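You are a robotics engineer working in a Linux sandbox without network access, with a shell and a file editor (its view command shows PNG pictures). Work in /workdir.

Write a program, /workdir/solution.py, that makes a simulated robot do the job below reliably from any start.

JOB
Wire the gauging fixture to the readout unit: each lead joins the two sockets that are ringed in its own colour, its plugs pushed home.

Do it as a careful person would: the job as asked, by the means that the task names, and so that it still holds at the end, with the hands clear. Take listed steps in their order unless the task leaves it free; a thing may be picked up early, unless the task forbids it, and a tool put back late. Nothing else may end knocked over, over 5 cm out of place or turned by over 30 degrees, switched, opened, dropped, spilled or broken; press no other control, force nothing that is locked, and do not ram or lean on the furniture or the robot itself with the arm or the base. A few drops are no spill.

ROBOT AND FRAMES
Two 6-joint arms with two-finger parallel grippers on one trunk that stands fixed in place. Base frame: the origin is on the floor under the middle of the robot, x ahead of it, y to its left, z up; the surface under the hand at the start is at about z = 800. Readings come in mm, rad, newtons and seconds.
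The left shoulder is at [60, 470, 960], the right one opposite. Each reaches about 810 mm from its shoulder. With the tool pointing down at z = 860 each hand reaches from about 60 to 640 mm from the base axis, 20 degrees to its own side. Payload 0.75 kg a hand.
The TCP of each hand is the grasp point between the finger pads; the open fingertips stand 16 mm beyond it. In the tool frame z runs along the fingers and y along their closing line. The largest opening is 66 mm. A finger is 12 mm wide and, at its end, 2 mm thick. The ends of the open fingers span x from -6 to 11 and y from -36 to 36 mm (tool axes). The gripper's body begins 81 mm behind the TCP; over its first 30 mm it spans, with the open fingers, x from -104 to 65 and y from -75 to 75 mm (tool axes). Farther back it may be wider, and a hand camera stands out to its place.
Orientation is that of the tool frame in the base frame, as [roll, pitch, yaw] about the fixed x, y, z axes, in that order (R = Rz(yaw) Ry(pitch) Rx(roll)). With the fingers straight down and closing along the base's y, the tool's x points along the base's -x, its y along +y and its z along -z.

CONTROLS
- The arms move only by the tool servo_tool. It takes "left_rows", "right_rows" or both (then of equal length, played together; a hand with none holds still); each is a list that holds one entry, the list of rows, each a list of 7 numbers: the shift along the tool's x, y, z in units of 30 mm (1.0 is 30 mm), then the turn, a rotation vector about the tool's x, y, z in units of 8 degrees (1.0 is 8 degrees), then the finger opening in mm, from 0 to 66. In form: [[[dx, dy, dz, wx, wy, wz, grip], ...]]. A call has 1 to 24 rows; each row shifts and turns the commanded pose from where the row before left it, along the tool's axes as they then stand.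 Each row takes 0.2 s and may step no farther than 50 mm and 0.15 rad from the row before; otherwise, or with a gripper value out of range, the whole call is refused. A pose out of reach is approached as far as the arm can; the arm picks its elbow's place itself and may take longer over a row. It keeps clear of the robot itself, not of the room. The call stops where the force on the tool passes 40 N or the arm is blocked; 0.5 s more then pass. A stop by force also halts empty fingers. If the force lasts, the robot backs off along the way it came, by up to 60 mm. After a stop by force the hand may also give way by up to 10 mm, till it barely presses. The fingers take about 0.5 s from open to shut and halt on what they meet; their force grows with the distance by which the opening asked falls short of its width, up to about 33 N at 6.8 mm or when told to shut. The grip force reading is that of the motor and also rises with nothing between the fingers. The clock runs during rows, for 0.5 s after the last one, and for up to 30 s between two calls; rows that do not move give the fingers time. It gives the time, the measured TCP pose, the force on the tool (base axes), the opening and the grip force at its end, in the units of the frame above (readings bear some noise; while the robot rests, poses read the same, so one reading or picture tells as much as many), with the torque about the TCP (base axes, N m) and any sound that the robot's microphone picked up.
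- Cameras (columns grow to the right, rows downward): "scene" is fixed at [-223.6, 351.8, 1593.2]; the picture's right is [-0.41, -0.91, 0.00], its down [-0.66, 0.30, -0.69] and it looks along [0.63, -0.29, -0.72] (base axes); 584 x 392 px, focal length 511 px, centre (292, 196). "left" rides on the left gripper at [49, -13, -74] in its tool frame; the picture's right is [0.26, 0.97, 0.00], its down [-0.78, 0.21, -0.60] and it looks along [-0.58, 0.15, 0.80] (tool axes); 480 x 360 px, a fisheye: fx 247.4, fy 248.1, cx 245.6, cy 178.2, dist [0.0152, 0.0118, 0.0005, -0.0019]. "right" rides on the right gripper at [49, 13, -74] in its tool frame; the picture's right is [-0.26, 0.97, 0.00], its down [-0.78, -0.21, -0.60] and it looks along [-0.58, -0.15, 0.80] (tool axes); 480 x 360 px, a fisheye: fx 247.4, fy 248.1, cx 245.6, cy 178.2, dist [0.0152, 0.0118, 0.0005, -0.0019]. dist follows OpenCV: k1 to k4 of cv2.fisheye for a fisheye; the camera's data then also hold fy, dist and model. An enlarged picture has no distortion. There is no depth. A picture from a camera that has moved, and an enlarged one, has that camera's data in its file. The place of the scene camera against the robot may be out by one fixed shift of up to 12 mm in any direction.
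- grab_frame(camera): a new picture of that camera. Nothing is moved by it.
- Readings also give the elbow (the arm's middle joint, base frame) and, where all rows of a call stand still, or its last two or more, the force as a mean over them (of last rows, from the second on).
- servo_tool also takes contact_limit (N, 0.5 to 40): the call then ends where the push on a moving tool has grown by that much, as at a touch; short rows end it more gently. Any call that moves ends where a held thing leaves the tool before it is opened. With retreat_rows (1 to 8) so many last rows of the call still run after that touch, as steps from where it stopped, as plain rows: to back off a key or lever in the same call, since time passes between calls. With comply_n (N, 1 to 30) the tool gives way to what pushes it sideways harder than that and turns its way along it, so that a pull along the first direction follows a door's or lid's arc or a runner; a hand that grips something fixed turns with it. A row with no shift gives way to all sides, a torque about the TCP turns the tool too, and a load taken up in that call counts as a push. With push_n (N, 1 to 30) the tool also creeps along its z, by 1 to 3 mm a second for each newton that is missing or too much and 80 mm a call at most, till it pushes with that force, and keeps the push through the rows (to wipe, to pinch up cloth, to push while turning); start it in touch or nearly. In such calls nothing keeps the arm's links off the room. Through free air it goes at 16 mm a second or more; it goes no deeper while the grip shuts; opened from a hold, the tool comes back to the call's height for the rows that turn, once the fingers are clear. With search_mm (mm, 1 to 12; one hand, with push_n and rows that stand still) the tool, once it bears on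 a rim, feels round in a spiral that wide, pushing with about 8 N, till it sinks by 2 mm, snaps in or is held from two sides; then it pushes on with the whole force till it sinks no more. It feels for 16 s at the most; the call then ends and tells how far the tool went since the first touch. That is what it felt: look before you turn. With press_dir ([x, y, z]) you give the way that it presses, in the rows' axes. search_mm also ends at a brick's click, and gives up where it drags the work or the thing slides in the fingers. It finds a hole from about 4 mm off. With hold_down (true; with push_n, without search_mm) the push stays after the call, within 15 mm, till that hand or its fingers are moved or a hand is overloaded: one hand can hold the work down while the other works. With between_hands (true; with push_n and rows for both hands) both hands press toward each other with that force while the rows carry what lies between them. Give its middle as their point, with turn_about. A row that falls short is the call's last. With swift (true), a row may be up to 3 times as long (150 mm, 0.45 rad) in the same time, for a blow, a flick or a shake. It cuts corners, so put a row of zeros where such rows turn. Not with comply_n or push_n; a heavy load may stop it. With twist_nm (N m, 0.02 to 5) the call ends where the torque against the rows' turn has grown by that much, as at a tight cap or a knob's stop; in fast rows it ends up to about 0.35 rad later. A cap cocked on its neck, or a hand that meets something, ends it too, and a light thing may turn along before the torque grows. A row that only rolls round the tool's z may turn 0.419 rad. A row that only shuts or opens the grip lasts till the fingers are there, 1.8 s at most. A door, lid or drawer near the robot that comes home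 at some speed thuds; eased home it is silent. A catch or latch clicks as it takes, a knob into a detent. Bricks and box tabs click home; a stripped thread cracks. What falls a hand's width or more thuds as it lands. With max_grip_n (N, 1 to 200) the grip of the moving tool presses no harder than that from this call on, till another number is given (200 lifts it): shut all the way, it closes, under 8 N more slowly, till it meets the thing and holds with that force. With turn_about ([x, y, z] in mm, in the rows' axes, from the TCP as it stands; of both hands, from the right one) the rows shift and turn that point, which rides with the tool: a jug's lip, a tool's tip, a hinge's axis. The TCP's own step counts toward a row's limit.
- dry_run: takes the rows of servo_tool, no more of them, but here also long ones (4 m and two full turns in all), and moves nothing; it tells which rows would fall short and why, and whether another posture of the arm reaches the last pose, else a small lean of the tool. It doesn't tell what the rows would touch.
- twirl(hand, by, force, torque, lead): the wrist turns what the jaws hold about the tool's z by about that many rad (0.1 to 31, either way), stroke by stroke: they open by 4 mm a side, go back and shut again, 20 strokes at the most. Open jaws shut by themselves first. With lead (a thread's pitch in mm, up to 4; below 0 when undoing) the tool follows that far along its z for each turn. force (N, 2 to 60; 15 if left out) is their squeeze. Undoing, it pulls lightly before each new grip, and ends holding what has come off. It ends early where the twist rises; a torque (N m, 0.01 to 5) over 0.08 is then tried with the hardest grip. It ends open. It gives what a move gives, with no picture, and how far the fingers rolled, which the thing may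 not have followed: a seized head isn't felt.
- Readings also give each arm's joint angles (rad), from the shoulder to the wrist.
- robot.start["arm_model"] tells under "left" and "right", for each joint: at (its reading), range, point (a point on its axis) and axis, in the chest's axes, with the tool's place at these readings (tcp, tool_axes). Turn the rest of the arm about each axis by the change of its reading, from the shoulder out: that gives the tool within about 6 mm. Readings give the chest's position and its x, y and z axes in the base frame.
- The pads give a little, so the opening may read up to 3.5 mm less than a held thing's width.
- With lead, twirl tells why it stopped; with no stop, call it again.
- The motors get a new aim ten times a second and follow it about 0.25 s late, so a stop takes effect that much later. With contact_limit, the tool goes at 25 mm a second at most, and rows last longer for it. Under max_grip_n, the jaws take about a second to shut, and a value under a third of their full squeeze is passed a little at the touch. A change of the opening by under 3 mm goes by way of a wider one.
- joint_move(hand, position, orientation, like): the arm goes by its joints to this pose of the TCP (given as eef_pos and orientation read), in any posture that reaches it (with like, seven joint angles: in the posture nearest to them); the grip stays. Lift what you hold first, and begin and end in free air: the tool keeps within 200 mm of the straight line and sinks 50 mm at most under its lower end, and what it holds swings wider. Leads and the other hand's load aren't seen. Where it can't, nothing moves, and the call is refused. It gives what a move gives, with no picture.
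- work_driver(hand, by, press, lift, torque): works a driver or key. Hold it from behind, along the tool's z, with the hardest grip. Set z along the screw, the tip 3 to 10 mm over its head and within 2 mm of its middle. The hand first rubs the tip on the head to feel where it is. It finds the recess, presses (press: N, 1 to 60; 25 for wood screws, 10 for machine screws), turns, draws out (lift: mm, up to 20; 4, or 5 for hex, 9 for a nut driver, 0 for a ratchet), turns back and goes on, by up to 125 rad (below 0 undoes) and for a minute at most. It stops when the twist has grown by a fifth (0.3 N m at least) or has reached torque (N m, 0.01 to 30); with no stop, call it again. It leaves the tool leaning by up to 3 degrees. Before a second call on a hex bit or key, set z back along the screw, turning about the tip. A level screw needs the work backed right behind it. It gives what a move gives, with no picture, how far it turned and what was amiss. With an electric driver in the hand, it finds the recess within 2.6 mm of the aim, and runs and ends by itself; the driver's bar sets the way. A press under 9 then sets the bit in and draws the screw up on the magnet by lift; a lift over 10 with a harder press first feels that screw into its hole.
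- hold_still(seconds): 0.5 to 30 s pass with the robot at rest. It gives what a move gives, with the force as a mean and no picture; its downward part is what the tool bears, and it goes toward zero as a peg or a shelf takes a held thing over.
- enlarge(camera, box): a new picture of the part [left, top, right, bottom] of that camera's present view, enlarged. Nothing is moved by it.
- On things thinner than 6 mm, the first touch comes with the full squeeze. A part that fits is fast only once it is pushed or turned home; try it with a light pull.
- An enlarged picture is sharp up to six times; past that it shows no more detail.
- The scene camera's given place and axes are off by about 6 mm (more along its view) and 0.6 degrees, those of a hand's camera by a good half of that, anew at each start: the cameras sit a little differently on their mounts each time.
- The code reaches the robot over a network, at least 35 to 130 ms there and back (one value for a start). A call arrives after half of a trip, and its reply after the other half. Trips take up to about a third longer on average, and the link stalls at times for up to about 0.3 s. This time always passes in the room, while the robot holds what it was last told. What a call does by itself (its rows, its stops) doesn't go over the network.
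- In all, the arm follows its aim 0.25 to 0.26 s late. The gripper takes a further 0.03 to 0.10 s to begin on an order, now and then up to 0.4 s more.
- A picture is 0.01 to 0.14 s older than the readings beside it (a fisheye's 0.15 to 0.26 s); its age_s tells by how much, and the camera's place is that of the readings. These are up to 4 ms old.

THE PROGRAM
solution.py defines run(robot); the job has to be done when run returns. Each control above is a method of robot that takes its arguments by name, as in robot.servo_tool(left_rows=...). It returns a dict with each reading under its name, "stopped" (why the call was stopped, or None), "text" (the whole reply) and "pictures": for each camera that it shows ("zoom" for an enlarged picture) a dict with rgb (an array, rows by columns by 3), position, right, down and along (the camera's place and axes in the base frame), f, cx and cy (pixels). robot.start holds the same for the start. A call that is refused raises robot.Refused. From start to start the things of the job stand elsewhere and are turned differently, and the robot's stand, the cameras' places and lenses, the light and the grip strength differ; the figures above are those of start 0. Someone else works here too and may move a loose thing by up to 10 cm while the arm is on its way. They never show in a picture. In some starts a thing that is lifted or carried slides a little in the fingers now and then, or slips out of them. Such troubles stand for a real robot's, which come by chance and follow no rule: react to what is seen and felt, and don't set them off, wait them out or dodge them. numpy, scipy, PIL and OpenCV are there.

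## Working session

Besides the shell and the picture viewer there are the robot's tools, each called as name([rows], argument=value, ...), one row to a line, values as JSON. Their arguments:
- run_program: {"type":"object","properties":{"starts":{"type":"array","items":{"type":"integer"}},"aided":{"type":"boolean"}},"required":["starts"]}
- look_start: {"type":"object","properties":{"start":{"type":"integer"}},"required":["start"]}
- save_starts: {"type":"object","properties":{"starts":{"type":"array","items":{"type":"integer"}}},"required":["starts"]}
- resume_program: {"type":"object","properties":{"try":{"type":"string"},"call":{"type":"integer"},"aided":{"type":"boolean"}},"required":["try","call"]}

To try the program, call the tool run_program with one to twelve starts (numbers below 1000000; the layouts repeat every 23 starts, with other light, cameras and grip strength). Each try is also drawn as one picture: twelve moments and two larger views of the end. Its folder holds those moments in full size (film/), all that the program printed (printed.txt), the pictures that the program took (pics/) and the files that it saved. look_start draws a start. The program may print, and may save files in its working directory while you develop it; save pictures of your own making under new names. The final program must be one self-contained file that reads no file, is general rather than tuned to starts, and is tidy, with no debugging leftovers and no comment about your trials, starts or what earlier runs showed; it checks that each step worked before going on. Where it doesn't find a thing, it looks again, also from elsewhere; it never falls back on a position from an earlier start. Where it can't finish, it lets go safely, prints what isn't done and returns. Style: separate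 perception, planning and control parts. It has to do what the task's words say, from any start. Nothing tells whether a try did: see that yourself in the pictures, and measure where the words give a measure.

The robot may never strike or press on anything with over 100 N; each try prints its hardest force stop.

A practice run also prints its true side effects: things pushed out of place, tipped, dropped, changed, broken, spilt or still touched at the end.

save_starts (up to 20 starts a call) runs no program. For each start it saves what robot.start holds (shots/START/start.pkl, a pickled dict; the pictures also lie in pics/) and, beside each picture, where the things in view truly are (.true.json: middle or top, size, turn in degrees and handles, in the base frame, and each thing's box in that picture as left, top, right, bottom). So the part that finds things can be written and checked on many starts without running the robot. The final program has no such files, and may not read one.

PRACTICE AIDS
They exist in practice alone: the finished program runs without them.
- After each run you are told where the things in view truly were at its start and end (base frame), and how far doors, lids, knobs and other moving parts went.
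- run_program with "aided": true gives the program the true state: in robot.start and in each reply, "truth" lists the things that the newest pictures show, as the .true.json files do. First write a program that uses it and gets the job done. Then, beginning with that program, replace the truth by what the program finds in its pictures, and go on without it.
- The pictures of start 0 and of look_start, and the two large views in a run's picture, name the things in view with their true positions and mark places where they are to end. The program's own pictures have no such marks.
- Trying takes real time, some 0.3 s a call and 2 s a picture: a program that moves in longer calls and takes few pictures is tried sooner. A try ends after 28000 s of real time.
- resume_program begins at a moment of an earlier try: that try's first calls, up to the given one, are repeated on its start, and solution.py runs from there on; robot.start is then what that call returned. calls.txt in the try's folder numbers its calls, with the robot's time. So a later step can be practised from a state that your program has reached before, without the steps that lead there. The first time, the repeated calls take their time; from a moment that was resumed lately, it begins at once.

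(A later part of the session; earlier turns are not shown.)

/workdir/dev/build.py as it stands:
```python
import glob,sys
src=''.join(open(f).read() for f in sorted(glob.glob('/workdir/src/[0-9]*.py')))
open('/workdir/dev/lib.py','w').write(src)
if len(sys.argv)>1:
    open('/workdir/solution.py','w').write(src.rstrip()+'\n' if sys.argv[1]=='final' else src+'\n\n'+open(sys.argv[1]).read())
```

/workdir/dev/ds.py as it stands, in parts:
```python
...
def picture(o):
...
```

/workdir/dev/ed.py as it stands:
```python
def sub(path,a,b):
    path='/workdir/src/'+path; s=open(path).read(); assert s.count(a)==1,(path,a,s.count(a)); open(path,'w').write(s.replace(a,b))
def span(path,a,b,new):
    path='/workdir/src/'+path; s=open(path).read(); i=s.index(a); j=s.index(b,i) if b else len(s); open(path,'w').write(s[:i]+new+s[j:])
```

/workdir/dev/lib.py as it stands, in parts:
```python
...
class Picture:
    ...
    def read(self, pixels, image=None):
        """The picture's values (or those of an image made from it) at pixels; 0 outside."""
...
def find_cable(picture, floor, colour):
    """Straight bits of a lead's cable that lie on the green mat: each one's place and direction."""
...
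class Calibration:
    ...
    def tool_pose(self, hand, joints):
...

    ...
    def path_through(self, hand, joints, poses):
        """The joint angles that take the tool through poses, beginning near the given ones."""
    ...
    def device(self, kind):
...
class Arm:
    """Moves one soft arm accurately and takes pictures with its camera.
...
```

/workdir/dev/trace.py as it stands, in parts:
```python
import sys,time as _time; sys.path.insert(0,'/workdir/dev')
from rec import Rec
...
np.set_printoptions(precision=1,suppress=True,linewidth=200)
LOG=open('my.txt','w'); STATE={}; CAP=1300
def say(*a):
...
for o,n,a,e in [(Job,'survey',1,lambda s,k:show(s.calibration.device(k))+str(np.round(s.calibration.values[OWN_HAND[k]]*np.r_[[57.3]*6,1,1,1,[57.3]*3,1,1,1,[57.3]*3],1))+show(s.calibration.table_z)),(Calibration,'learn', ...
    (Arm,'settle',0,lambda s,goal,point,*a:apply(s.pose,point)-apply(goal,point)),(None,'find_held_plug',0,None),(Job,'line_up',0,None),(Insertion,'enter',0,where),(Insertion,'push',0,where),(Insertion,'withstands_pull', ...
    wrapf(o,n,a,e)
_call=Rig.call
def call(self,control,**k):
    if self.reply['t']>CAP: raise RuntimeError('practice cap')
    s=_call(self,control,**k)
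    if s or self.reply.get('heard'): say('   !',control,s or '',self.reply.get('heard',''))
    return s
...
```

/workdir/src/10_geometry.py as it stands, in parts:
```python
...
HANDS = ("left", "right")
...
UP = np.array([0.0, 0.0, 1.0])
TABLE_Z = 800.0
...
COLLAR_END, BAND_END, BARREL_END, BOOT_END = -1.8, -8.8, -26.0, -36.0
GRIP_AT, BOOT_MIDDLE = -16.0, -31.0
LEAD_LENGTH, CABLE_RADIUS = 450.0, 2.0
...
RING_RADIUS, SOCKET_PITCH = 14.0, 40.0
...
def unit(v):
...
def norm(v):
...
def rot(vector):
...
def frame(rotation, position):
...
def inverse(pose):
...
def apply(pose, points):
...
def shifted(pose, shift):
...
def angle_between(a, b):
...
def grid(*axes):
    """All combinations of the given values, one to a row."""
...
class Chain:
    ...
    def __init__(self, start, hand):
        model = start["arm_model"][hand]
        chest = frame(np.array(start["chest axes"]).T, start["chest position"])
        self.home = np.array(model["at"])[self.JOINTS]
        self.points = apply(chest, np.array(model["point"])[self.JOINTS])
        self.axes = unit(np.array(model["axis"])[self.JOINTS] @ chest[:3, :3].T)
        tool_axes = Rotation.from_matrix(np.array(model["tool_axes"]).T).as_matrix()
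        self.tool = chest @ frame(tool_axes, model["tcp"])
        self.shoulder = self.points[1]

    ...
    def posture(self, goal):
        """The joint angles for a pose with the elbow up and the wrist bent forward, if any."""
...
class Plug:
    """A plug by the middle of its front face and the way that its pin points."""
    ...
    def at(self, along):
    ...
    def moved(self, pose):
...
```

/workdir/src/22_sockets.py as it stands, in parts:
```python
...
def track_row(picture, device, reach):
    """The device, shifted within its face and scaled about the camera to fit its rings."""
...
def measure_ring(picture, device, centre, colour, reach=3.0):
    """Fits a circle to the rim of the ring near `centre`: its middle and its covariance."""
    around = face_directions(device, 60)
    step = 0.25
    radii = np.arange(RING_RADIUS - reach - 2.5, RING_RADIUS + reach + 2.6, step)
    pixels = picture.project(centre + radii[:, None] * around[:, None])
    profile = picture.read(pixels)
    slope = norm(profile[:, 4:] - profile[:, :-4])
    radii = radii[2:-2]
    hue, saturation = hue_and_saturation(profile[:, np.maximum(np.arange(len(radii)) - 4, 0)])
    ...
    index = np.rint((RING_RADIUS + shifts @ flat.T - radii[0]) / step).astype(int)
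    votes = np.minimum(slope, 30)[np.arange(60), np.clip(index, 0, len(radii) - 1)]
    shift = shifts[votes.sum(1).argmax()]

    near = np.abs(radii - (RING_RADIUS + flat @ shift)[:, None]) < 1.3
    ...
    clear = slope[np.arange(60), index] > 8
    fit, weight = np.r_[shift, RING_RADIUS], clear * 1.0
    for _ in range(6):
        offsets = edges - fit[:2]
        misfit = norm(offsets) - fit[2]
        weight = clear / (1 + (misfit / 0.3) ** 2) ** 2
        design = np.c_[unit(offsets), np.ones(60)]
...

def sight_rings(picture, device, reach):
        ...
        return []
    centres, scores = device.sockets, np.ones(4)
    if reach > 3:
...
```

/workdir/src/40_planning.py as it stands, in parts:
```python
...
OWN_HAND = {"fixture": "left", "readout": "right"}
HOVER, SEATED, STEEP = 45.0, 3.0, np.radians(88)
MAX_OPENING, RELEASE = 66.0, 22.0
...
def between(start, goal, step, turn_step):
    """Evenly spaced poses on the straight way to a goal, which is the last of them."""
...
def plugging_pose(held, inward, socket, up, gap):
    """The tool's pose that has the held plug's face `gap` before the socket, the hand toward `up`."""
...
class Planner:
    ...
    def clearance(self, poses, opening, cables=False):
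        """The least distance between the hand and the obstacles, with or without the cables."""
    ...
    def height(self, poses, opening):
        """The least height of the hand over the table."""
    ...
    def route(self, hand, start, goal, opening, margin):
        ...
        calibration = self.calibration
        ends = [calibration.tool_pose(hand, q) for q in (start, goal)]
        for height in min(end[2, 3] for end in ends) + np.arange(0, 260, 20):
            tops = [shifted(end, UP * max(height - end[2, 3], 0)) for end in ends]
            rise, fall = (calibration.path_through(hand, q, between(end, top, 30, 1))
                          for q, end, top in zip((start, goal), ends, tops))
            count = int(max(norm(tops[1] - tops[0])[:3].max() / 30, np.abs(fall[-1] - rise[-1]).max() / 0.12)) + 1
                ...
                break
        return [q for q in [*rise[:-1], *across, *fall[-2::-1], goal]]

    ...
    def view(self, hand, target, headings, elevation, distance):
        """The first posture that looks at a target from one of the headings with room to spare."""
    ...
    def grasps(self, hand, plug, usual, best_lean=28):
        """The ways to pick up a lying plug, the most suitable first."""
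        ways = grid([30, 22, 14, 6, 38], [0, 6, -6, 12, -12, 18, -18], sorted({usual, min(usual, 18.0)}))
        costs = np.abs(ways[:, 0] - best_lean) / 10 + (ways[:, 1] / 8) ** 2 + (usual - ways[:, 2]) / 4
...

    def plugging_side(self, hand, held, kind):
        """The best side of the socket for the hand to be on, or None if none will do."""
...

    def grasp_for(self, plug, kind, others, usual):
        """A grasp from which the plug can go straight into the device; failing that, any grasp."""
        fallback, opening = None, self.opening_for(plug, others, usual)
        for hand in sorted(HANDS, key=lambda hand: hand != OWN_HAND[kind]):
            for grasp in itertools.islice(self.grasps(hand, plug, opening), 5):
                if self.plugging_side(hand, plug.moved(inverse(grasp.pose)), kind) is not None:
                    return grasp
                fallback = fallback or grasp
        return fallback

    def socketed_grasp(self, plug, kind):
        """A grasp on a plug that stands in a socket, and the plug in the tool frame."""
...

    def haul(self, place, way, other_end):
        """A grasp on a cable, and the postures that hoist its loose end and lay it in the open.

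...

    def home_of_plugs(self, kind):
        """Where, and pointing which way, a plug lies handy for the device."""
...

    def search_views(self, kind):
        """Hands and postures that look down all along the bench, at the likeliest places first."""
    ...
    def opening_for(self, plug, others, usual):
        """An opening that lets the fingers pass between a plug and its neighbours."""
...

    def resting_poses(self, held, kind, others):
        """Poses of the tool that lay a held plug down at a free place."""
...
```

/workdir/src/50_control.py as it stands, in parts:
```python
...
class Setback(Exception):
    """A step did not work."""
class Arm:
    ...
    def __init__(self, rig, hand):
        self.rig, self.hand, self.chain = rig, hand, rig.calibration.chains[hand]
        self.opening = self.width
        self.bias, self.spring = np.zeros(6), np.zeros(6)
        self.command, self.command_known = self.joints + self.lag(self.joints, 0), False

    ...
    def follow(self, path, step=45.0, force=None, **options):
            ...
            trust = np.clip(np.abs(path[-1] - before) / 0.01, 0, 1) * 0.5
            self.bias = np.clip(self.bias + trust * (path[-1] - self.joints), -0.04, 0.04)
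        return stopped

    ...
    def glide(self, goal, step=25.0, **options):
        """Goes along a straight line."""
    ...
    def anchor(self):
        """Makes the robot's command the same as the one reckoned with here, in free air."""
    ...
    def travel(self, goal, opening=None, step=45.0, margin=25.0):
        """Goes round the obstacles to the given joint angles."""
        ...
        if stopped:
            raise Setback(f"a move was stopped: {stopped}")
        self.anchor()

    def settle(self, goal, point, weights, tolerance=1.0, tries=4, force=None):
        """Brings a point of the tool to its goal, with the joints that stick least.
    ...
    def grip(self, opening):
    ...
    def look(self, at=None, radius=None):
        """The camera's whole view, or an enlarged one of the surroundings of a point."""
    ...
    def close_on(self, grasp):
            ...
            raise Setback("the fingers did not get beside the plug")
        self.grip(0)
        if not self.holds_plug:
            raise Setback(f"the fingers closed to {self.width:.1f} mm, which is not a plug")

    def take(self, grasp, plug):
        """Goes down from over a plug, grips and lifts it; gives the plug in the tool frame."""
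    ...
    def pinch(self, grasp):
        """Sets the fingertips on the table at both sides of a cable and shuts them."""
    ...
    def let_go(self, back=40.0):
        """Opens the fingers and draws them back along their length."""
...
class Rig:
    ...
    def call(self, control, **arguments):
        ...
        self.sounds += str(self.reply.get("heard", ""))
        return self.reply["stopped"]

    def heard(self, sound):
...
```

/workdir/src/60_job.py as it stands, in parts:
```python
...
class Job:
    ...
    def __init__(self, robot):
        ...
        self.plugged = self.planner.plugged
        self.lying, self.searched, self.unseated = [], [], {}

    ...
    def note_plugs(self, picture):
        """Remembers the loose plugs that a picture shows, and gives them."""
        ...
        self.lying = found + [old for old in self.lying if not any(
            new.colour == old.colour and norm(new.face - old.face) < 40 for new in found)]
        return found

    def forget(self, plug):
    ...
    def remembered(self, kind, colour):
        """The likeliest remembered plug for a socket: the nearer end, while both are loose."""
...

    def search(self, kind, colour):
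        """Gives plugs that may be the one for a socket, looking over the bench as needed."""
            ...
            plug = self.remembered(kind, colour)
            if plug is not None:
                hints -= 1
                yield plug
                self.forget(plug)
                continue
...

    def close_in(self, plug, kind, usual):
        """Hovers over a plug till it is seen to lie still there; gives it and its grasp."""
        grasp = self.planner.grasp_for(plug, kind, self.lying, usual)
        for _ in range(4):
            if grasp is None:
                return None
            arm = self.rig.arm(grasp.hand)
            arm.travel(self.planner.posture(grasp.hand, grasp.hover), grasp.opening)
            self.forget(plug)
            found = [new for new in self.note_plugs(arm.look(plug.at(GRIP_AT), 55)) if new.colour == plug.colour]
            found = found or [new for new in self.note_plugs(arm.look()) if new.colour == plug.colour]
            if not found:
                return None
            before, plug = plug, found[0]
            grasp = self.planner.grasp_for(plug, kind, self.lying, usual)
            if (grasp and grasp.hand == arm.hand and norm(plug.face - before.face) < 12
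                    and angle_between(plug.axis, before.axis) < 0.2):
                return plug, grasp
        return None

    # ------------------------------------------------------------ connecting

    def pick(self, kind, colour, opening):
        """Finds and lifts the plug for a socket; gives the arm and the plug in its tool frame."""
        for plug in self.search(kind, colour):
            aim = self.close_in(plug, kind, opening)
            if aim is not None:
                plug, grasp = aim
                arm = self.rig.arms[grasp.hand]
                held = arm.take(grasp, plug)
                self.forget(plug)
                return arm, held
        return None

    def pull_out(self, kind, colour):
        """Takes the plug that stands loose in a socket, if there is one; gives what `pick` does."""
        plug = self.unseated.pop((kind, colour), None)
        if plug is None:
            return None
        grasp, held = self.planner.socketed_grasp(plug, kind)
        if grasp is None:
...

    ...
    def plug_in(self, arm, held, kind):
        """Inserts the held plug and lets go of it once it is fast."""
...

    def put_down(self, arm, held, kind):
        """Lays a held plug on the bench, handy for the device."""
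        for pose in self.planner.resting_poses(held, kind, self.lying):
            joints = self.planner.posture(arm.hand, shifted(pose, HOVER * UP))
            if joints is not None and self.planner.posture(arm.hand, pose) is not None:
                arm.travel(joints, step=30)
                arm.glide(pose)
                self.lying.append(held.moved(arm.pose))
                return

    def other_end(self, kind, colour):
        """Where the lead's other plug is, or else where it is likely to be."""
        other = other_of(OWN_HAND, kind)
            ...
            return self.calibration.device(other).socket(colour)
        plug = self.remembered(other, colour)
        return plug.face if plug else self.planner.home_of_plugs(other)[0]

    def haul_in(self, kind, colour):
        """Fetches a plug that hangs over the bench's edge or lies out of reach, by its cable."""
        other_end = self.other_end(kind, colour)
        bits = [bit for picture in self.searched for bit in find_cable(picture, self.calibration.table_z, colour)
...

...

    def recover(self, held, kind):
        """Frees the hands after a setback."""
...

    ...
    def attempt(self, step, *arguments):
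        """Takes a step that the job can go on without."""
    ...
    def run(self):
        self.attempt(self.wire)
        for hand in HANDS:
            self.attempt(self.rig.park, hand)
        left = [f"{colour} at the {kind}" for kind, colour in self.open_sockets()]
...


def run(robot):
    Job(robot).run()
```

```bash
cd /workdir; cat > /tmp/e.py <<'E'
import sys; sys.path.insert(0,'/workdir/dev')
from ed import *
# rings
sub('22_sockets.py','''    fit, weight = np.r_[shift, RING_RADIUS], clear * 1.0
''','''    fit, weight = np.r_[shift, RING_RADIUS], clear * 1.0
    noise = 0.25 + 0.3 * norm(centre - picture.eye) / picture.focal[0]
''')
sub('22_sockets.py','(misfit / 0.3) ** 2','(misfit / noise) ** 2')
sub('22_sockets.py','"""Fits a circle to the rim of the ring near `centre`: its middle and its covariance."""','"""Fits a circle to the rim of the ring near `centre`: its middle and how unsure that is."""')
span('22_sockets.py','    centres, scores = device.sockets, np.ones(4)','\0' and None,'''    centres, scores = device.sockets, np.zeros(4)
    if reach > 3:
        centres, scores = track_row(picture, device, reach)
        if np.sort(scores)[-2] < 0.2:
            return []
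    sightings = []
    for number, (centre, colour) in enumerate(zip(centres, device.colours)):
        ring = measure_ring(picture, device, centre, colour)
        if ring is not None or scores[number] > 0.4:
            centre, spread = ring or (centre, 1.5)
            sightings.append((number, unit(centre - picture.eye) @ picture.pose[:3, :3], min(1.0, 0.25 / spread)))
    return sightings


''')
# joint ranges, anchoring
sub('10_geometry.py','''        self.points = apply(chest''','''        self.range = np.array(model["range"])[self.JOINTS].T
        self.points = apply(chest''')
sub('40_planning.py','''        ends = [calibration.tool_pose(hand, q) for q in (start, goal)]
''','''        ends = [calibration.tool_pose(hand, q) for q in (start, goal)]
        low, high = calibration.chains[hand].range + [[0.12], [-0.12]]
''')
sub('40_planning.py','''            rise, fall = (calibration.path_through(hand, q, between(end, top, 30, 1))
''','''            rise, fall = (np.clip(calibration.path_through(hand, q, between(end, top, 30, 1)), low, high)
''')
sub('40_planning.py','return [q for q in [*rise[:-1], *across, *fall[-2::-1], goal]]','return [*rise[:-1], *across, *fall[-2::-1], goal]')
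sub('50_control.py','''        self.opening = self.width
''','''        self.opening, self.taken_from = min(self.width, MAX_OPENING), None
''')
sub('50_control.py','''            self.bias = np.clip(self.bias + trust * (path[-1] - self.joints), -0.04, 0.04)
''','''            self.bias = np.clip(self.bias + trust * np.clip(path[-1] - self.joints, -0.012, 0.012), -0.04, 0.04)
''')
sub('50_control.py','''            raise Setback(f"a move was stopped: {stopped}")
        self.anchor()
''','''            raise Setback(f"a move was stopped: {stopped}")
        self.command_known &= norm(self.chain.pose(goal)[:3, 3] - self.chain.pose(self.joints)[:3, 3]) < 8
        self.anchor()
''')
sub('50_control.py','''        return self.reply["stopped"]
''','''        return self.reply["stopped"] or ("out of reach" if "out of reach" in self.reply["text"] else None)
''')
sub('50_control.py','''        self.grip(0)
        if not self.holds_plug:
''','''        self.grip(0)
        self.taken_from = grasp.pose
        if not self.holds_plug:
''')
# planning of hauls and resting places
span('40_planning.py','    def haul(','    def home_of_plugs','''    def haul(self, place, way, kind, other_end, length):
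        """A grasp on a cable, and the postures that hoist its loose end and lay it in the open.

        At least `length` of cable lies between the grasp and the lead's other end; the hand stays
        that near to it, so that it never pulls on that end.
        """
        home, inward = self.home_of_plugs(kind)[0], self.calibration.device("readout").inward
        lane, way_home = self.home_of_plugs("readout")[0], (home - other_end) * [1, 1, 0]
        rise = min(LEAD_LENGTH - length + 30, 0.75 * length, 230.0)
        top = other_end + unit(way_home) * min(np.sqrt(length ** 2 - rise ** 2), norm(way_home))
        top = np.r_[top[:2], place[2]]
        stops = [top + rise * UP, top - 0.4 * rise * unit(way_home) + 20 * UP]
        shifts = [stop + inward * ((lane - stop) @ inward) - place for stop in stops]
        for hand, axis in itertools.product(HANDS, sorted((way, -way), key=lambda axis: -axis @ way_home)):
            grasp = next(self.grasps(hand, Plug("", place - GRIP_AT * axis, axis), 21.0, best_lean=6), None)
            poses = [shifted(grasp.pose, shift) for shift in shifts] if grasp else []
            postures = [self.posture(hand, pose) for pose in poses]
            if poses and all(joints is not None for joints in postures) and self.clearance(poses, RELEASE) > 5:
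                return grasp, postures
        return None

    def view_down(self, place):
        """A hand and its posture that look down on a place, the nearer hand first."""
        for hand in sorted(HANDS, key=lambda hand: norm(self.calibration.chains[hand].shoulder - place)):
            joints = self.view(hand, place, np.radians([90, -90, 180]), STEEP, 170)
            if joints is not None:
                return hand, joints
        return None, None

''')
span('40_planning.py','    def resting_poses(',None,'''    def resting_poses(self, hand, start, held, kind, others):
        """Poses of the tool that lay a held plug down where it is easy to take up for the device."""
        home, outward = self.home_of_plugs(kind)
        places = grid([0, -50, 50, *range(-100, -400, -50)], [0, -25, 25], np.radians([0, 45, -45, 90, -90]))
        for (cables, margin), (along, ahead, turn) in itertools.product(((True, 15), (False, 15)), places):
            plug = Plug(held.colour, home + along * outward + [ahead, 0, 0], rot(turn * UP) @ outward)
            pose = plugging_pose(held, plug.axis, plug.face, UP, 0)
            pose = shifted(pose, UP * max(2 - self.height([pose], RELEASE), 2))
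            if any(norm(other.face - plug.face) < 30 for other in others):
                continue
            joints = self.posture(hand, pose) if self.clearance([pose], RELEASE, cables) > margin else None
            if joints is not None and abs(joints[5] - start[5]) < 2.5 and self.grasp_for(plug, kind, others, 21.0)[1]:
                yield pose


''')
span('40_planning.py','    def grasp_for(','    def socketed_grasp','''    def grasp_for(self, plug, kind, others, usual):
        """The best grasp on a lying plug, if any, and whether it can go straight into the device."""
        fallback, opening = None, self.opening_for(plug, others, usual)
        for hand in sorted(HANDS, key=lambda hand: hand != OWN_HAND[kind]):
            for grasp in itertools.islice(self.grasps(hand, plug, opening), 5):
                if self.plugging_side(hand, plug.moved(inverse(grasp.pose)), kind) is not None:
                    return grasp, True
                fallback = fallback or grasp
        return fallback, False

''')
sub('40_planning.py','grid([30, 22, 14, 6, 38], [0, 6,','grid([30, 22, 14, 6, 38, -10], [0, 6,')
# job
sub('60_job.py','norm(new.face - old.face) < 40 for new','norm(new.face - old.face) < 200 for new')
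span('60_job.py','    def close_in(','    def pull_out(','''    def close_in(self, plug, kind, usual):
        """Hovers over a plug till it is seen to lie still there; gives it and its grasp, if any."""
        grasp = self.planner.grasp_for(plug, kind, self.lying, usual)[0]
        for _ in range(4):
            if grasp is None:
                hand, joints = self.planner.view_down(plug.at(GRIP_AT))
            else:
                hand, joints = grasp.hand, self.planner.posture(grasp.hand, grasp.hover)
            if hand is None:
                return plug, None
            arm = self.rig.arm(hand)
            arm.travel(joints, grasp.opening if grasp else MAX_OPENING)
            self.forget(plug)
            found = [new for new in self.note_plugs(arm.look(plug.at(GRIP_AT), 55)) if new.colour == plug.colour]
            found = found or [new for new in self.note_plugs(arm.look()) if new.colour == plug.colour]
            if not found:
                break
            before, plug = plug, min(found, key=lambda new: norm(new.face - plug.face))
            hovered, grasp = grasp, self.planner.grasp_for(plug, kind, self.lying, usual)[0]
            still = norm(plug.face - before.face) < 12 and angle_between(plug.axis, before.axis) < 0.2
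            if still and (grasp is None or hovered and grasp.hand == hand):
                return plug, grasp
        return None, None

    # ------------------------------------------------------------ connecting

    def pick(self, kind, colour, opening):
        """Finds and lifts the plug for a socket; gives the arm and the plug in its tool frame.

        A plug that is out of sight or out of the fingers' reach is hauled in by its cable first.
        """
        for haul in (True, False):
            plug, grasp = None, None
            for hint in self.search(kind, colour):
                plug, grasp = self.close_in(hint, kind, opening)
                if plug is not None:
                    break
            if grasp is not None:
                arm = self.rig.arms[grasp.hand]
                held = arm.take(grasp, plug)
                self.forget(plug)
                return arm, held
            if haul:
                self.haul_in(kind, colour, plug)
        raise Setback("no plug was seen that the fingers can reach")

''')
span('60_job.py','    def put_down(','    def other_end(','''    def put_down(self, arm, held, kind):
        """Lays a held plug on the bench, handy for the device or else where it was taken from."""
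        handy = self.planner.resting_poses(arm.hand, arm.joints, held, kind, self.lying)
        for pose in itertools.chain(handy, [shifted(arm.taken_from, 3 * UP)]):
            joints = self.planner.posture(arm.hand, shifted(pose, HOVER * UP))
            if joints is not None:
                arm.travel(joints, step=30)
                arm.glide(pose)
                self.lying.insert(0, held.moved(arm.pose))
                return

''')
span('60_job.py','    def haul_in(','    def recover(','''    def plan_haul(self, pictures, kind, colour, plug, near=None):
        """The bit of cable to haul by, its grasp and the postures; best near the loose end."""
        other_end = self.other_end(kind, colour)
        bits = [bit for picture in pictures for bit in find_cable(picture, self.calibration.table_z, colour)]
        if near is None and plug is None:
            bits.sort(key=lambda bit: -norm(bit[0] - other_end))
        else:
            bits.sort(key=lambda bit: norm(bit[0] - (plug.at(BOOT_END) if near is None else near)))
        for place, way in bits[:60]:
            length = norm(place - other_end)
            if plug is not None and 20 < norm(place - plug.at(BOOT_END)) < 120:
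                length = max(length, LEAD_LENGTH - 1.6 * norm(place - plug.at(BOOT_END)))
            plan = self.planner.haul(place, way, kind, other_end, length) if 100 < length < LEAD_LENGTH + 30 else None
            if plan is not None:
                return place, *plan
        raise Setback(f"the {colour} cable was not seen within reach")

    def haul_in(self, kind, colour, plug):
        """Brings a plug into the open by its cable; `plug` is None where it was not seen."""
        place, grasp, postures = self.plan_haul(self.overviews, kind, colour, plug)
        for _ in range(3):
            arm, before = self.rig.arm(grasp.hand), place
            arm.travel(self.planner.posture(arm.hand, grasp.hover), MAX_OPENING)
            place, grasp, postures = self.plan_haul([arm.look()], kind, colour, plug, near=before)
            if grasp.hand == arm.hand and abs((place - before) @ grasp.pose[:3, 1]) < 4:
                break
        arm = self.rig.arm(grasp.hand)
        arm.pinch(grasp)
        self.forget(plug)
        for joints in postures:
            arm.travel(joints, step=18, margin=5)
        arm.let_go()
        top = self.calibration.tool_pose(arm.hand, postures[0])[:3, 3]
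        self.look_down(*self.planner.view_down(np.r_[top[:2], TABLE_Z]))

    def connect(self, kind, colour):
        """Gets one plug into its socket, beginning anew after a setback."""
        for opening in (21.0, 21.0, 17.0, 25.0):
            held = None
            try:
                arm, held = self.pull_out(kind, colour) or self.pick(kind, colour, opening)
                return self.plug_in(arm, held, kind)
            except Setback as setback:
                print(f"{colour} at the {kind}: {setback}")
                self.recover(held, kind)

''')
span('60_job.py','    def search(','    def close_in(','''    def look_down(self, hand, joints):
        """Takes an overview of the bench from a posture, and notes the plugs in it."""
        if hand is not None:
            arm = self.rig.arm(hand)
            arm.travel(joints, MAX_OPENING, margin=20)
            self.overviews.append(arm.look())
            self.note_plugs(self.overviews[-1])

    def search(self, kind, colour):
        """Gives plugs that may be the one for a socket, looking over the bench as needed."""
        views, hints, self.overviews = self.planner.search_views(kind), 6, []
        while hints:
            plug = self.remembered(kind, colour)
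            if plug is not None:
                hints -= 1
                yield plug
                self.forget(plug)
            elif view := next(views, None):
                self.look_down(*view)
            else:
                return

''')
sub('60_job.py','self.lying, self.searched, self.unseated','self.lying, self.overviews, self.unseated')
sub('60_job.py','''        place, grasp, postures = self.plan_haul(self.overviews, kind, colour, plug)
''','''        if plug is not None:
            self.look_down(*self.planner.view_down(plug.at(2 * BOOT_END)))
        place, grasp, postures = self.plan_haul(self.overviews, kind, colour, plug)
''')
sub('60_job.py','''        self.attempt(self.wire)
''','''        self.attempt(self.wire)
        self.recover(None, None)
''')
sub('60_job.py','''        plug = self.remembered(other, colour)
        return plug.face if plug else''','''        plug = self.remembered(other, colour)
        return plug.face if plug and plug is not own else''')
sub('60_job.py','def other_end(self, kind, colour):','def other_end(self, kind, colour, own):')
sub('60_job.py','other_end = self.other_end(kind, colour)','other_end = self.other_end(kind, colour, plug)')
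E
python /tmp/e.py; tail -c 300 src/22_sockets.py; python dev/build.py dev/trace.py;  python -c "import solution"; rm -f my.txt
```

```text
     ring = measure_ring(picture, device, centre, colour)
        if ring is not None or scores[number] > 0.4:
            centre, spread = ring or (centre, 1.5)
            sightings.append((number, unit(centre - picture.eye) @ picture.pose[:3, :3], min(1.0, 0.25 / spread)))
    return sightings
```

```bash
cd /workdir; cat > /tmp/e.py <<'E'
import sys; sys.path.insert(0,'/workdir/dev')
from ed import *
sub('60_job.py','if plug is not None and 20 < norm(place - plug.at(BOOT_END)) < 120:','if plug is not None and norm(place - plug.at(BOOT_END)) < 120:')
s=open('/workdir/dev/trace.py').read()
s=s.replace("(Job,'pick',1,None),","(Job,'plan_haul',0,None),")
s=s.replace("""    s=_call(self,control,**k)
""","""    if DROP and control=='servo_tool' and STATE.get('armed'):
        key=[x for x in k if x.endswith('_rows')][0]; rows=k[key][0]
        if rows[0][6]==0 and len(rows)>5:
            STATE['armed']=False; rng=STATE['rng']; cut=rng.integers(1,len(rows))
            k[key]=[rows[:cut][:18]+[[0]*6+[20]]*3+[[0]*7]*3]; _call(self,control,**k)
            say('   ! DROP at',np.array(self.reply[key[:-5]+'_eef_pos'])); return 'dropped'
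    s=_call(self,control,**k)
""")
s=s.replace("def run(robot):\n","""_take=Arm.take
def take(self,*a):
    r=_take(self,*a); STATE['armed']=STATE['rng'].random()<DROP; return r
Arm.take=take
def run(robot):
    STATE['rng']=np.random.default_rng(int(abs(sum(robot.start['left_eef_pos'])+robot.start['pictures']['left']['rgb'].sum())))
""").replace("CAP=1300","CAP=1500; DROP=0")
open('/workdir/dev/trace.py','w').write(s)
s=open('/workdir/dev/build.py').read()
s=s.replace("open(sys.argv[1]).read())","open(sys.argv[1]).read().replace('DROP=0','DROP='+(sys.argv[2:]+['0'])[0]))")
open('/workdir/dev/build.py','w').write(s)
E
python /tmp/e.py; python dev/build.py dev/trace.py;  python -c "import solution"; rm -f my.txt
```

```text
(no output)
```

run_program(starts=[16,17,18,19,22,119], aided=true)

```text
start 16: the program ran to its end; ended at 465 s after 229 calls; force stops 0; side effects: none; picture: runs/021_start16/film.png
truly, at the start (base frame, mm): green lead middle [358.0, -36.0, 802.0]; green plug middle [352.0, 213.0, 806.0], turned 1.0 degrees; green plug middle [357.0, -285.0, 806.0], turned -179.0 degrees; red lead middle [395.0, -30.0, 803.0]; red plug middle [392.0, 214.0, 806.0], turned 0.0 degrees; red plug middle [392.0, -274.0, 806.0], turned 180.0 degrees; blue lead middle [425.0, -30.0, 803.0]; blue plug middle [421.0, 219.0, 806.0], turned 0.0 degrees; blue plug middle [421.0, -279.0, 806.0], turned 180.0 degrees; yellow lead middle [453.0, -30.0, 803.0]; yellow plug middle [450.0, 214.0, 806.0], turned 0.0 degrees; yellow plug middle [450.0, -274.0, 806.0], turned 180.0 degrees; dial arm middle [688.0, 166.0, 925.0], turned to -0.0 degrees (shut 0.0, open 100.0); drill bush middle [434.0, -390.0, 815.0], turned -90.0 degrees; dial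 plunger middle [675.0, 170.0, 874.0], slid to -0.0 (shut 0.0, open 8.0); thumb nut middle [373.0, -430.0, 807.0], turned -90.0 degrees
truly, at the end (base frame, mm): green lead middle [446.0, -67.0, 857.0]; green plug middle [528.0, 86.0, 882.0], turned -51.0 degrees; green plug middle [478.0, -225.0, 830.0], turned -85.0 degrees; red lead middle [466.0, -7.0, 863.0]; red plug middle [528.0, 166.0, 882.0], turned -49.0 degrees; red plug middle [478.0, -185.0, 830.0], turned -90.0 degrees; blue lead middle [481.0, -55.0, 884.0]; blue plug middle [528.0, 46.0, 881.0], turned -62.0 degrees; blue plug middle [478.0, -145.0, 830.0], turned -91.0 degrees; yellow lead middle [469.0, -2.0, 853.0]; yellow plug middle [527.0, 125.0, 883.0], turned -96.0 degrees; yellow plug middle [478.0, -105.0, 830.0], turned -89.0 degrees; thumb nut middle [373.0, -430.0, 807.0], turned -90.0 degrees; drill bush middle [434.0, -426.0, 815.0], turned -90.0 degrees; shaft blank middle [374.0, -630.0, 819.0], turned 90.0 degrees; drill bush middle [434.0, -390.0, 815.0], turned -90.0 degrees
truly, parts that move: dial arm turns from 0 (shut) to 100 (open) degrees: -0 at the start, -0 to -0 on the way, -0 at the end; dial plunger slides from 0 (shut) to 8 (open) mm: -0 at the start, -0 to -0 on the way, -0 at the end; dial needle turns from 0 (shut) to 576 (open) degrees: -0.1 at the start, -0.1 to -0.1 on the way, -0.1 at the end
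All four leads are connected.

start 17: the program ran to its end; ended at 436 s after 220 calls; force stops 0; side effects: none; picture: runs/021_start17/film.png
truly, at the start (base frame, mm): green lead middle [252.0, 35.0, 802.0]; green plug middle [252.0, 284.0, 806.0], turned -1.0 degrees; green plug middle [245.0, -213.0, 806.0], turned 179.0 degrees; red lead middle [290.0, 19.0, 803.0]; red plug middle [290.0, 263.0, 806.0], turned -1.0 degrees; red plug middle [283.0, -224.0, 806.0], turned 179.0 degrees; blue lead middle [325.0, 20.0, 803.0]; blue plug middle [321.0, 269.0, 806.0], turned 0.0 degrees; blue plug middle [321.0, -229.0, 806.0], turned 180.0 degrees; yellow lead middle [350.0, -42.0, 803.0]; yellow plug middle [341.0, 202.0, 806.0], turned 1.0 degrees; yellow plug middle [351.0, -286.0, 806.0], turned -179.0 degrees; dial arm middle [588.0, 216.0, 925.0], turned to -0.0 degrees (shut 0.0, open 100.0); drill bush middle [334.0, -340.0, 815.0], turned -90.0 degrees; drill bush middle [370.0, -340.0, 815.0], turned -90.0 degrees; drill bush middle [406.0, -340.0, 815.0], turned -90.0 degrees
truly, at the end (base frame, mm): green lead middle [346.0, -12.0, 854.0]; green plug middle [428.0, 134.0, 882.0], turned -55.0 degrees; green plug middle [377.0, -175.0, 830.0], turned -89.0 degrees; red lead middle [362.0, 38.0, 878.0]; red plug middle [428.0, 215.0, 881.0], turned -54.0 degrees; red plug middle [377.0, -134.0, 830.0], turned -88.0 degrees; blue lead middle [396.0, -8.0, 867.0]; blue plug middle [428.0, 95.0, 881.0], turned 47.0 degrees; blue plug middle [378.0, -95.0, 830.0], turned -87.0 degrees; yellow lead middle [370.0, 49.0, 866.0]; yellow plug middle [428.0, 175.0, 881.0], turned 147.0 degrees; yellow plug middle [377.0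, -55.0, 830.0], turned -85.0 degrees; shaft blank middle [274.0, -580.0, 819.0], turned 90.0 degrees; bush plate middle [338.0, -580.0, 806.0], turned -89.0 degrees; drill bush middle [334.0, -376.0, 815.0], turned -90.0 degrees; drill bush middle [370.0, -376.0, 815.0], turned -90.0 degrees
truly, parts that move: dial arm turns from 0 (shut) to 100 (open) degrees: -0 at the start, -0 to -0 on the way, -0 at the end; dial needle turns from 0 (shut) to 576 (open) degrees: -0.1 at the start, -0.1 to -0.1 on the way, -0.1 at the end; dial plunger slides from 0 (shut) to 8 (open) mm: -0 at the start, -0 to -0 on the way, -0 at the end
All four leads are connected.

start 18: the program ran to its end; ended at 460 s after 224 calls; force stops 0; side effects: none; picture: runs/021_start18/film.png
truly, at the start (base frame, mm): green lead middle [316.0, -80.0, 802.0]; green plug middle [313.0, 169.0, 806.0], turned 0.0 degrees; green plug middle [313.0, -329.0, 806.0], turned 180.0 degrees; red lead middle [345.0, -80.0, 803.0]; red plug middle [342.0, 164.0, 806.0], turned 0.0 degrees; red plug middle [342.0, -324.0, 806.0], turned 180.0 degrees; blue lead middle [375.0, -80.0, 803.0]; blue plug middle [371.0, 169.0, 806.0], turned 0.0 degrees; blue plug middle [371.0, -329.0, 806.0], turned 180.0 degrees; yellow lead middle [418.0, -101.0, 803.0]; yellow plug middle [414.0, 143.0, 806.0], turned 0.0 degrees; yellow plug middle [414.0, -345.0, 806.0], turned 180.0 degrees; drill bush middle [384.0, -440.0, 815.0], turned -90.0 degrees; drill bush middle [420.0, -440.0, 815.0], turned -90.0 degrees; drill bush middle [384.0, -476.0, 815.0], turned -90.0 degrees; drill bush middle [456.0, -440.0, 815.0], turned -90.0 degrees
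truly, at the end (base frame, mm): green lead middle [396.0, -118.0, 861.0]; green plug middle [478.0, 35.0, 881.0], turned -66.0 degrees; green plug middle [428.0, -275.0, 830.0], turned 103.0 degrees; red lead middle [409.0, -59.0, 865.0]; red plug middle [478.0, 116.0, 881.0], turned -62.0 degrees; red plug middle [428.0, -235.0, 830.0], turned -91.0 degrees; blue lead middle [428.0, -114.0, 853.0]; blue plug middle [479.0, -6.0, 882.0], turned -12.0 degrees; blue plug middle [428.0, -195.0, 830.0], turned -84.0 degrees; yellow lead middle [435.0, -63.0, 859.0]; yellow plug middle [478.0, 75.0, 881.0], turned 93.0 degrees; yellow plug middle [428.0, -155.0, 830.0], turned -90.0 degrees; drill bush middle [384.0, -476.0, 815.0], turned -90.0 degrees; thumb nut middle [323.0, -480.0, 807.0], turned -90.0 degrees; drill bush middle [384.0, -440.0, 815.0], turned -90.0 degrees; drill bush middle [420.0, -476.0, 815.0], turned -90.0 degrees
truly, parts that move: dial needle turns from 0 (shut) to 576 (open) degrees: -0.1 at the start, -0.1 to -0.1 on the way, -0.1 at the end; dial plunger slides from 0 (shut) to 8 (open) mm: -0 at the start, -0 to -0 on the way, -0 at the end; dial arm turns from 0 (shut) to 100 (open) degrees: -0 at the start, -0 to -0 on the way, -0 at the end; right bench drawer slides from 0 (shut) to 340 (open) mm: 0 at the start, 0 to 0 on the way, 0 at the end
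All four leads are connected.

start 19: the program ran to its end; ended at 452 s after 218 calls; force stops 0; side effects: none; picture: runs/021_start19/film.png
truly, at the start (base frame, mm): green lead middle [308.0, 33.0, 802.0]; green plug middle [297.0, 282.0, 806.0], turned 2.0 degrees; green plug middle [311.0, -215.0, 806.0], turned -178.0 degrees; red lead middle [345.0, 20.0, 803.0]; red plug middle [342.0, 264.0, 806.0], turned 0.0 degrees; red plug middle [342.0, -224.0, 806.0], turned 180.0 degrees; blue lead middle [375.0, 20.0, 803.0]; blue plug middle [371.0, 269.0, 806.0], turned 0.0 degrees; blue plug middle [371.0, -229.0, 806.0], turned 180.0 degrees; yellow lead middle [428.0, 66.0, 803.0]; yellow plug middle [443.0, 309.0, 806.0], turned -8.0 degrees; yellow plug middle [408.0, -177.0, 806.0], turned 176.0 degrees; drill bush middle [384.0, -340.0, 815.0], turned -90.0 degrees; drill bush middle [420.0, -340.0, 815.0], turned -90.0 degrees; drill bush middle [456.0, -340.0, 815.0], turned -90.0 degrees; drill bush middle [384.0, -376.0, 815.0], turned -90.0 degrees
truly, at the end (base frame, mm): green lead middle [398.0, -18.0, 859.0]; green plug middle [478.0, 135.0, 881.0], turned -54.0 degrees; green plug middle [428.0, -175.0, 830.0], turned -91.0 degrees; red lead middle [413.0, 40.0, 862.0]; red plug middle [478.0, 215.0, 881.0], turned -45.0 degrees; red plug middle [428.0, -135.0, 830.0], turned -92.0 degrees; blue lead middle [420.0, 20.0, 839.0]; blue plug middle [478.0, 95.0, 881.0], turned -65.0 degrees; blue plug middle [427.0, -95.0, 830.0], turned -91.0 degrees; yellow lead middle [411.0, 57.0, 859.0]; yellow plug middle [478.0, 175.0, 881.0], turned -31.0 degrees; yellow plug middle [428.0, -55.0, 830.0], turned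 -91.0 degrees; shaft blank middle [324.0, -580.0, 819.0], turned 90.0 degrees; bush plate middle [388.0, -580.0, 806.0], turned -89.0 degrees; drill bush middle [384.0, -376.0, 815.0], turned -90.0 degrees; thumb nut middle [323.0, -380.0, 807.0], turned -90.0 degrees
truly, parts that move: dial needle turns from 0 (shut) to 576 (open) degrees: -0.1 at the start, -0.1 to -0.1 on the way, -0.1 at the end; dial arm turns from 0 (shut) to 100 (open) degrees: -0 at the start, -0 to -0 on the way, -0 at the end; dial plunger slides from 0 (shut) to 8 (open) mm: -0 at the start, -0 to -0 on the way, -0 at the end
All four leads are connected.

start 22: the program ran to its end; ended at 445 s after 211 calls; force stops 0; side effects: none; picture: runs/021_start22/film.png
truly, at the start (base frame, mm): green lead middle [263.0, 54.0, 802.0]; green plug middle [259.0, 303.0, 806.0], turned 1.0 degrees; green plug middle [257.0, -194.0, 806.0], turned 180.0 degrees; red lead middle [283.0, 128.0, 803.0]; red plug middle [263.0, 371.0, 806.0], turned 5.0 degrees; red plug middle [277.0, -113.0, 806.0], turned 169.0 degrees; blue lead middle [310.0, 60.0, 803.0]; blue plug middle [312.0, 309.0, 806.0], turned -1.0 degrees; blue plug middle [299.0, -189.0, 806.0], turned 177.0 degrees; yellow lead middle [364.0, 101.0, 803.0]; yellow plug middle [364.0, 345.0, 806.0], turned -1.0 degrees; yellow plug middle [357.0, -143.0, 806.0], turned 179.0 degrees; dial arm middle [588.0, 266.0, 925.0], turned to -0.0 degrees (shut 0.0, open 100.0); dial plunger middle [575.0, 270.0, 874.0], slid to -0.0 (shut 0.0, open 8.0); drill bush middle [334.0, -290.0, 815.0], turned -90.0 degrees; drill bush middle [370.0, -290.0, 815.0], turned -90.0 degrees
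truly, at the end (base frame, mm): green lead middle [345.0, 31.0, 869.0]; green plug middle [428.0, 185.0, 881.0], turned -55.0 degrees; green plug middle [378.0, -125.0, 830.0], turned -66.0 degrees; red lead middle [371.0, 88.0, 889.0]; red plug middle [428.0, 265.0, 881.0], turned -53.0 degrees; red plug middle [378.0, -85.0, 830.0], turned -88.0 degrees; blue lead middle [341.0, 48.0, 855.0]; blue plug middle [428.0, 145.0, 881.0], turned 157.0 degrees; blue plug middle [378.0, -45.0, 830.0], turned -87.0 degrees; yellow lead middle [389.0, 107.0, 867.0]; yellow plug middle [428.0, 225.0, 881.0], turned 12.0 degrees; yellow plug middle [378.0, -5.0, 830.0], turned -87.0 degrees; shaft blank middle [274.0, -530.0, 819.0], turned 90.0 degrees; bush plate middle [338.0, -530.0, 806.0], turned -89.0 degrees; drill bush middle [334.0, -326.0, 815.0], turned -90.0 degrees; drill bush middle [370.0, -326.0, 815.0], turned -90.0 degrees
truly, parts that move: dial arm turns from 0 (shut) to 100 (open) degrees: -0 at the start, -0 to -0 on the way, -0 at the end; dial plunger slides from 0 (shut) to 8 (open) mm: -0 at the start, -0 to -0 on the way, -0 at the end; dial needle turns from 0 (shut) to 576 (open) degrees: -0.1 at the start, -0.1 to -0.1 on the way, -0.1 at the end
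All four leads are connected.

start 119: the program ran to its end; ended at 1010 s after 421 calls; force stops 0; side effects: none; picture: runs/021_start119/film.png
truly, at the start (base frame, mm): green lead middle [363.0, 123.0, 802.0]; green plug middle [362.0, 372.0, 806.0], turned -1.0 degrees; green plug middle [356.0, -125.0, 806.0], turned 179.0 degrees; red lead middle [398.0, 226.0, 797.0]; red plug middle [474.0, 444.0, 807.0], turned -8.0 degrees; red plug middle [295.0, 94.0, 701.0], turned 136.0 degrees; blue lead middle [409.0, 97.0, 802.0]; blue plug middle [408.0, 342.0, 806.0], turned -6.0 degrees; blue plug middle [419.0, -147.0, 806.0], turned 177.0 degrees; yellow lead middle [403.0, 37.0, 805.0]; yellow plug middle [383.0, 269.0, 807.0], turned 15.0 degrees; yellow plug middle [364.0, -202.0, 806.0], turned 170.0 degrees; drill bush middle [434.0, -240.0, 815.0], turned -90.0 degrees; thumb nut middle [373.0, -280.0, 807.0], turned -90.0 degrees; drill bush middle [470.0, -240.0, 815.0], turned -90.0 degrees; drill bush middle [434.0, -276.0, 815.0], turned -90.0 degrees
truly, at the end (base frame, mm): green lead middle [445.0, 81.0, 872.0]; green plug middle [528.0, 235.0, 881.0], turned -69.0 degrees; green plug middle [478.0, -75.0, 830.0], turned 83.0 degrees; red lead middle [481.0, 129.0, 885.0]; red plug middle [528.0, 315.0, 881.0], turned -3.0 degrees; red plug middle [477.0, -34.0, 830.0], turned 87.0 degrees; blue lead middle [458.0, 106.0, 857.0]; blue plug middle [478.0, 5.0, 830.0], turned -89.0 degrees; yellow lead middle [485.0, 129.0, 861.0]; yellow plug middle [528.0, 275.0, 881.0], turned 165.0 degrees; yellow plug middle [478.0, 45.0, 830.0], turned -90.0 degrees; shaft blank middle [374.0, -480.0, 819.0], turned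 90.0 degrees; bush plate middle [438.0, -480.0, 806.0], turned -88.0 degrees; vee block middle [432.0, -685.0, 815.0], turned -12.0 degrees; thumb nut middle [373.0, -280.0, 807.0], turned -90.0 degrees; drill bush middle [434.0, -276.0, 815.0], turned -90.0 degrees
truly, parts that move: dial needle turns from 0 (shut) to 576 (open) degrees: -0.1 at the start, -0.1 to -0.1 on the way, -0.1 at the end; dial arm turns from 0 (shut) to 100 (open) degrees: -0 at the start, -0 to -0 on the way, -0 at the end; dial plunger slides from 0 (shut) to 8 (open) mm: -0 at the start, -0 to -0 on the way, -0 at the end; lid of the gauge case turns from 0 (shut) to 105 (open) degrees: -0 at the start, -0 to -0 on the way, -0 at the end
red at the readout: no plug was seen that the fingers can reach
All four leads are connected.
```

```bash
cd /workdir; python dev/sum.py 021 | cut -c1-200; cut -c1-230 runs/021_start119/my.txt | grep -v 'settle\|socketed\| fit \|note_plugs -> \[\]' | awk '$2>280 && $2<780' | grep -v 'note_plugs -> [^r]*$' | head -50; python dev/build.py final
```

```text
021_start119 t 1010.1 fit 0.28 held 0.84 d 1.2 snapgap -1.5 2.8 insp -0.2 1.5 low [] looks 69
021_start16 t 465.1 fit 0.26 held 0.88 d 2.4 snapgap -4.2 0.1 insp -0.4 0.7 low [] looks 11
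021_start17 t 436.4 fit 0.38 held 0.88 d 1.1 snapgap -2.3 0.4 insp -0.2 1.2 low [] looks 12
021_start18 t 459.6 fit 0.29 held 0.88 d 0.8 snapgap 0.4 0.9 insp -0.2 1.7 low [] looks 10
021_start19 t 452.0 fit 0.33 held 0.82 d 0.5 snapgap -0.2 0.9 insp -0.2 0.8 low [] looks 10
021_start22 t 444.8 fit 0.24 held 0.9 d 0.7 snapgap -1.1 0.9 insp -0.3 0.0 low [] looks 10
125 298.0 note_plugs -> [<g [362.3 381.5 807.6] h93 p-0 s0.77> <b [418.  350.9 807.2] h85 p-2 s0.77> <y [386.4 296.  807.3] h112 p-1 s0.72> <r [475.7 452.5 807.8] h83 p0 s0.62>] 
131 309.8 note_plugs -> [<r [476.5 454.5 808.1] h81 p1 s0.89>] 
139 338.7 note_plugs -> [<b [419.1 351.8 808. ] h83 p0 s0.90> <r [476.7 454.1 807.9] h81 p1 s0.75> <y [387.4 297.2 807.6] h111 p0 s0.72> <g [363.5 382.6 807.9] h89 p1 s0.59>] 
139 338.7 plan_haul -> [[346.5 168.4 803.2] <G l o21 lean6 roll0> [[0.6 0.3 1.4 0.1 1.4 1.5] [0.5 0.4 1.8 0.1 1.  1.3]]] 
141 343.1 plan_haul -> [[345.9 160.4 803.2] <G l o21 lean6 roll0> [[0.7 0.3 1.4 0.1 1.4 1.7] [0.5 0.4 1.8 0.1 0.9 1.5]]] 
145 349.1 pinch <G l o21 lean6 roll0> -> None 2.0 [346.  161.4 800.9]
151 361.3 note_plugs -> [<y [466.1 297.1 807.3] h73 p-1 s0.72> <g [362.2 381.4 808. ] h92 p1 s0.57> <r [459.8 412.1 807.8] h99 p-0 s0.57> <b [420.5 349.8 807.8] h81 p0 s0.57>] 
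151 361.3 haul_in readout red None -> None 
178 442.1 note_plugs -> [<g [363.2 381.1 807.9] h89 p1 s0.64> <b [418.7 349.9 807.8] h87 p-0 s0.61> <y [466.7 297.6 807.1] h72 p-2 s0.59> <r [460.  412.5 808. ] h99 p1 s0.57>] 
180 444.8 note_plugs -> [<b [419.3 351.1 807.6] h85 p-0 s0.79> <g [362.  381.7 807.8] h93 p0 s0.75> <r [460.4 413.4 807.8] h98 p-0 s0.67> <y [452.3 236.5 807.8] h-108 p-1 s0.46>] 
194 486.0 note_plugs -> [<r [460.2 413.9 807.9] h100 p1 s0.84> <b [420.2 351.8 807.9] h84 p1 s0.67> <g [363.5 382.6 808. ] h90 p1 s0.62> <y [459.7 274.3 808.4] h-109 p2 s0.44>] 
221 565.7 note_plugs -> [<g [362.4 381.1 808. ] h91 p1 s0.62> <r [460.1 411.7 807.8] h99 p-0 s0.59> <y [465.6 297.1 807.4] h75 p-1 s0.59> <b [420.1 349.3 808. ] h83 p1 s0.51>] 
223 568.2 note_plugs -> [<b [419.1 351.  807.4] h85 p-1 s0.77> <g [361.7 381.7 807.7] h94 p-0 s0.75> <r [459.9 413.3 807.6] h100 p-1 s0.66> <y [452.4 236.9 807.7] h-108 p-1 s0.48>] 
237 608.7 note_plugs -> [<r [459.9 414.  807.8] h101 p1 s0.82> <b [420.  351.8 808.1] h84 p1 s0.76> <g [363.8 382.8 808. ] h89 p1 s0.67> <y [459.8 274.5 808.1] h-109 p1 s0.48>] 
237 608.7 plan_haul -> [[342.7 172.7 803.2] <G l o21 lean6 roll0> [[0.5 0.2 1.4 0.1 1.5 1.2] [0.4 0.3 1.9 0.1 1.  0.9]]] 
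239 613.0 plan_haul -> [[361.5 190.6 803.2] <G l o21 lean6 roll0> [[0.5 0.2 1.5 0.  1.5 0.9] [0.4 0.3 1.9 0.1 1.  0.7]]] 
241 615.1 plan_haul -> [[358.8 187.5 803.2] <G l o21 lean6 roll0> [[0.5 0.2 1.5 0.  1.5 0.9] [0.4 0.3 1.9 0.1 1.  0.7]]] 
245 621.4 pinch <G l o21 lean6 roll0> -> None 1.0 [360.2 183.8 804.2]
251 635.9 note_plugs -> [<b [414.5 351.4 807.6] h86 p-1 s0.79> <g [364.4 384.2 807.6] h93 p-0 s0.77> <r [458.2 426.4 808. ] h118 p1 s0.72>] 
251 635.9 haul_in readout red None -> None 
278 716.5 note_plugs -> [<r [378.8 233.2 808. ] h117 p1 s0.74> <g [366.1 383.8 807.9] h89 p0 s0.70> <y [467.4 296.8 807.5] h73 p-1 s0.69> <r [459.9 425.4 808. ] h101 p0 s0.59> <b [413.5 350.7 808. ] h85 p1 s0.59>] 
281 725.1 note_plugs -> [<r [378.2 233.2 807.2] h117 p-1 s0.93>] 
281 725.1 close_in <r [378.8 233.2 808. ] h117 p1 s0.74> readout 21.00 -> [<r [378.2 233.2 807.2] h117 p-1 s0.93> <G l o21 lean30 roll0>] 
287 732.5 take -> <r [17.  -3.4 22. ] h-0 p31 s0.93> 11.8
290 740.8 find_held_plug -> <r [18.7  0.3 23.2] h1 p30 s0.94> 
290 740.8 line_up -> <I <r [18.7  0.3 23.2] h1 p30 s0.94> d[ 0.  -0.3 -0.5] side[-0.0, 0.26, 0.97]> 
295 751.0 enter -> True [-1.4 -0.1  7.3]  w11.8
296 753.2    ! servo_tool  snap
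296 753.2 push -> True [-1.1 -0.4  2.8] snap w11.8
297 754.4 withstands_pull -> True [-1.1 -0.3  2.8] snap w11.8
299 757.2 connect readout red -> None 
303 771.5 close_in <g [ 359.9 -140.   807.9] h-90 p1 s0.69> readout 21.00 -> [<g [ 360.3 -140.2  807. ] h-90 p-1 s0.92> <G r o21 lean30 roll-0>] 
309 778.8 take -> <g [17.8 -0.6 20.4] h-1 p30 s0.92> 11.8
```

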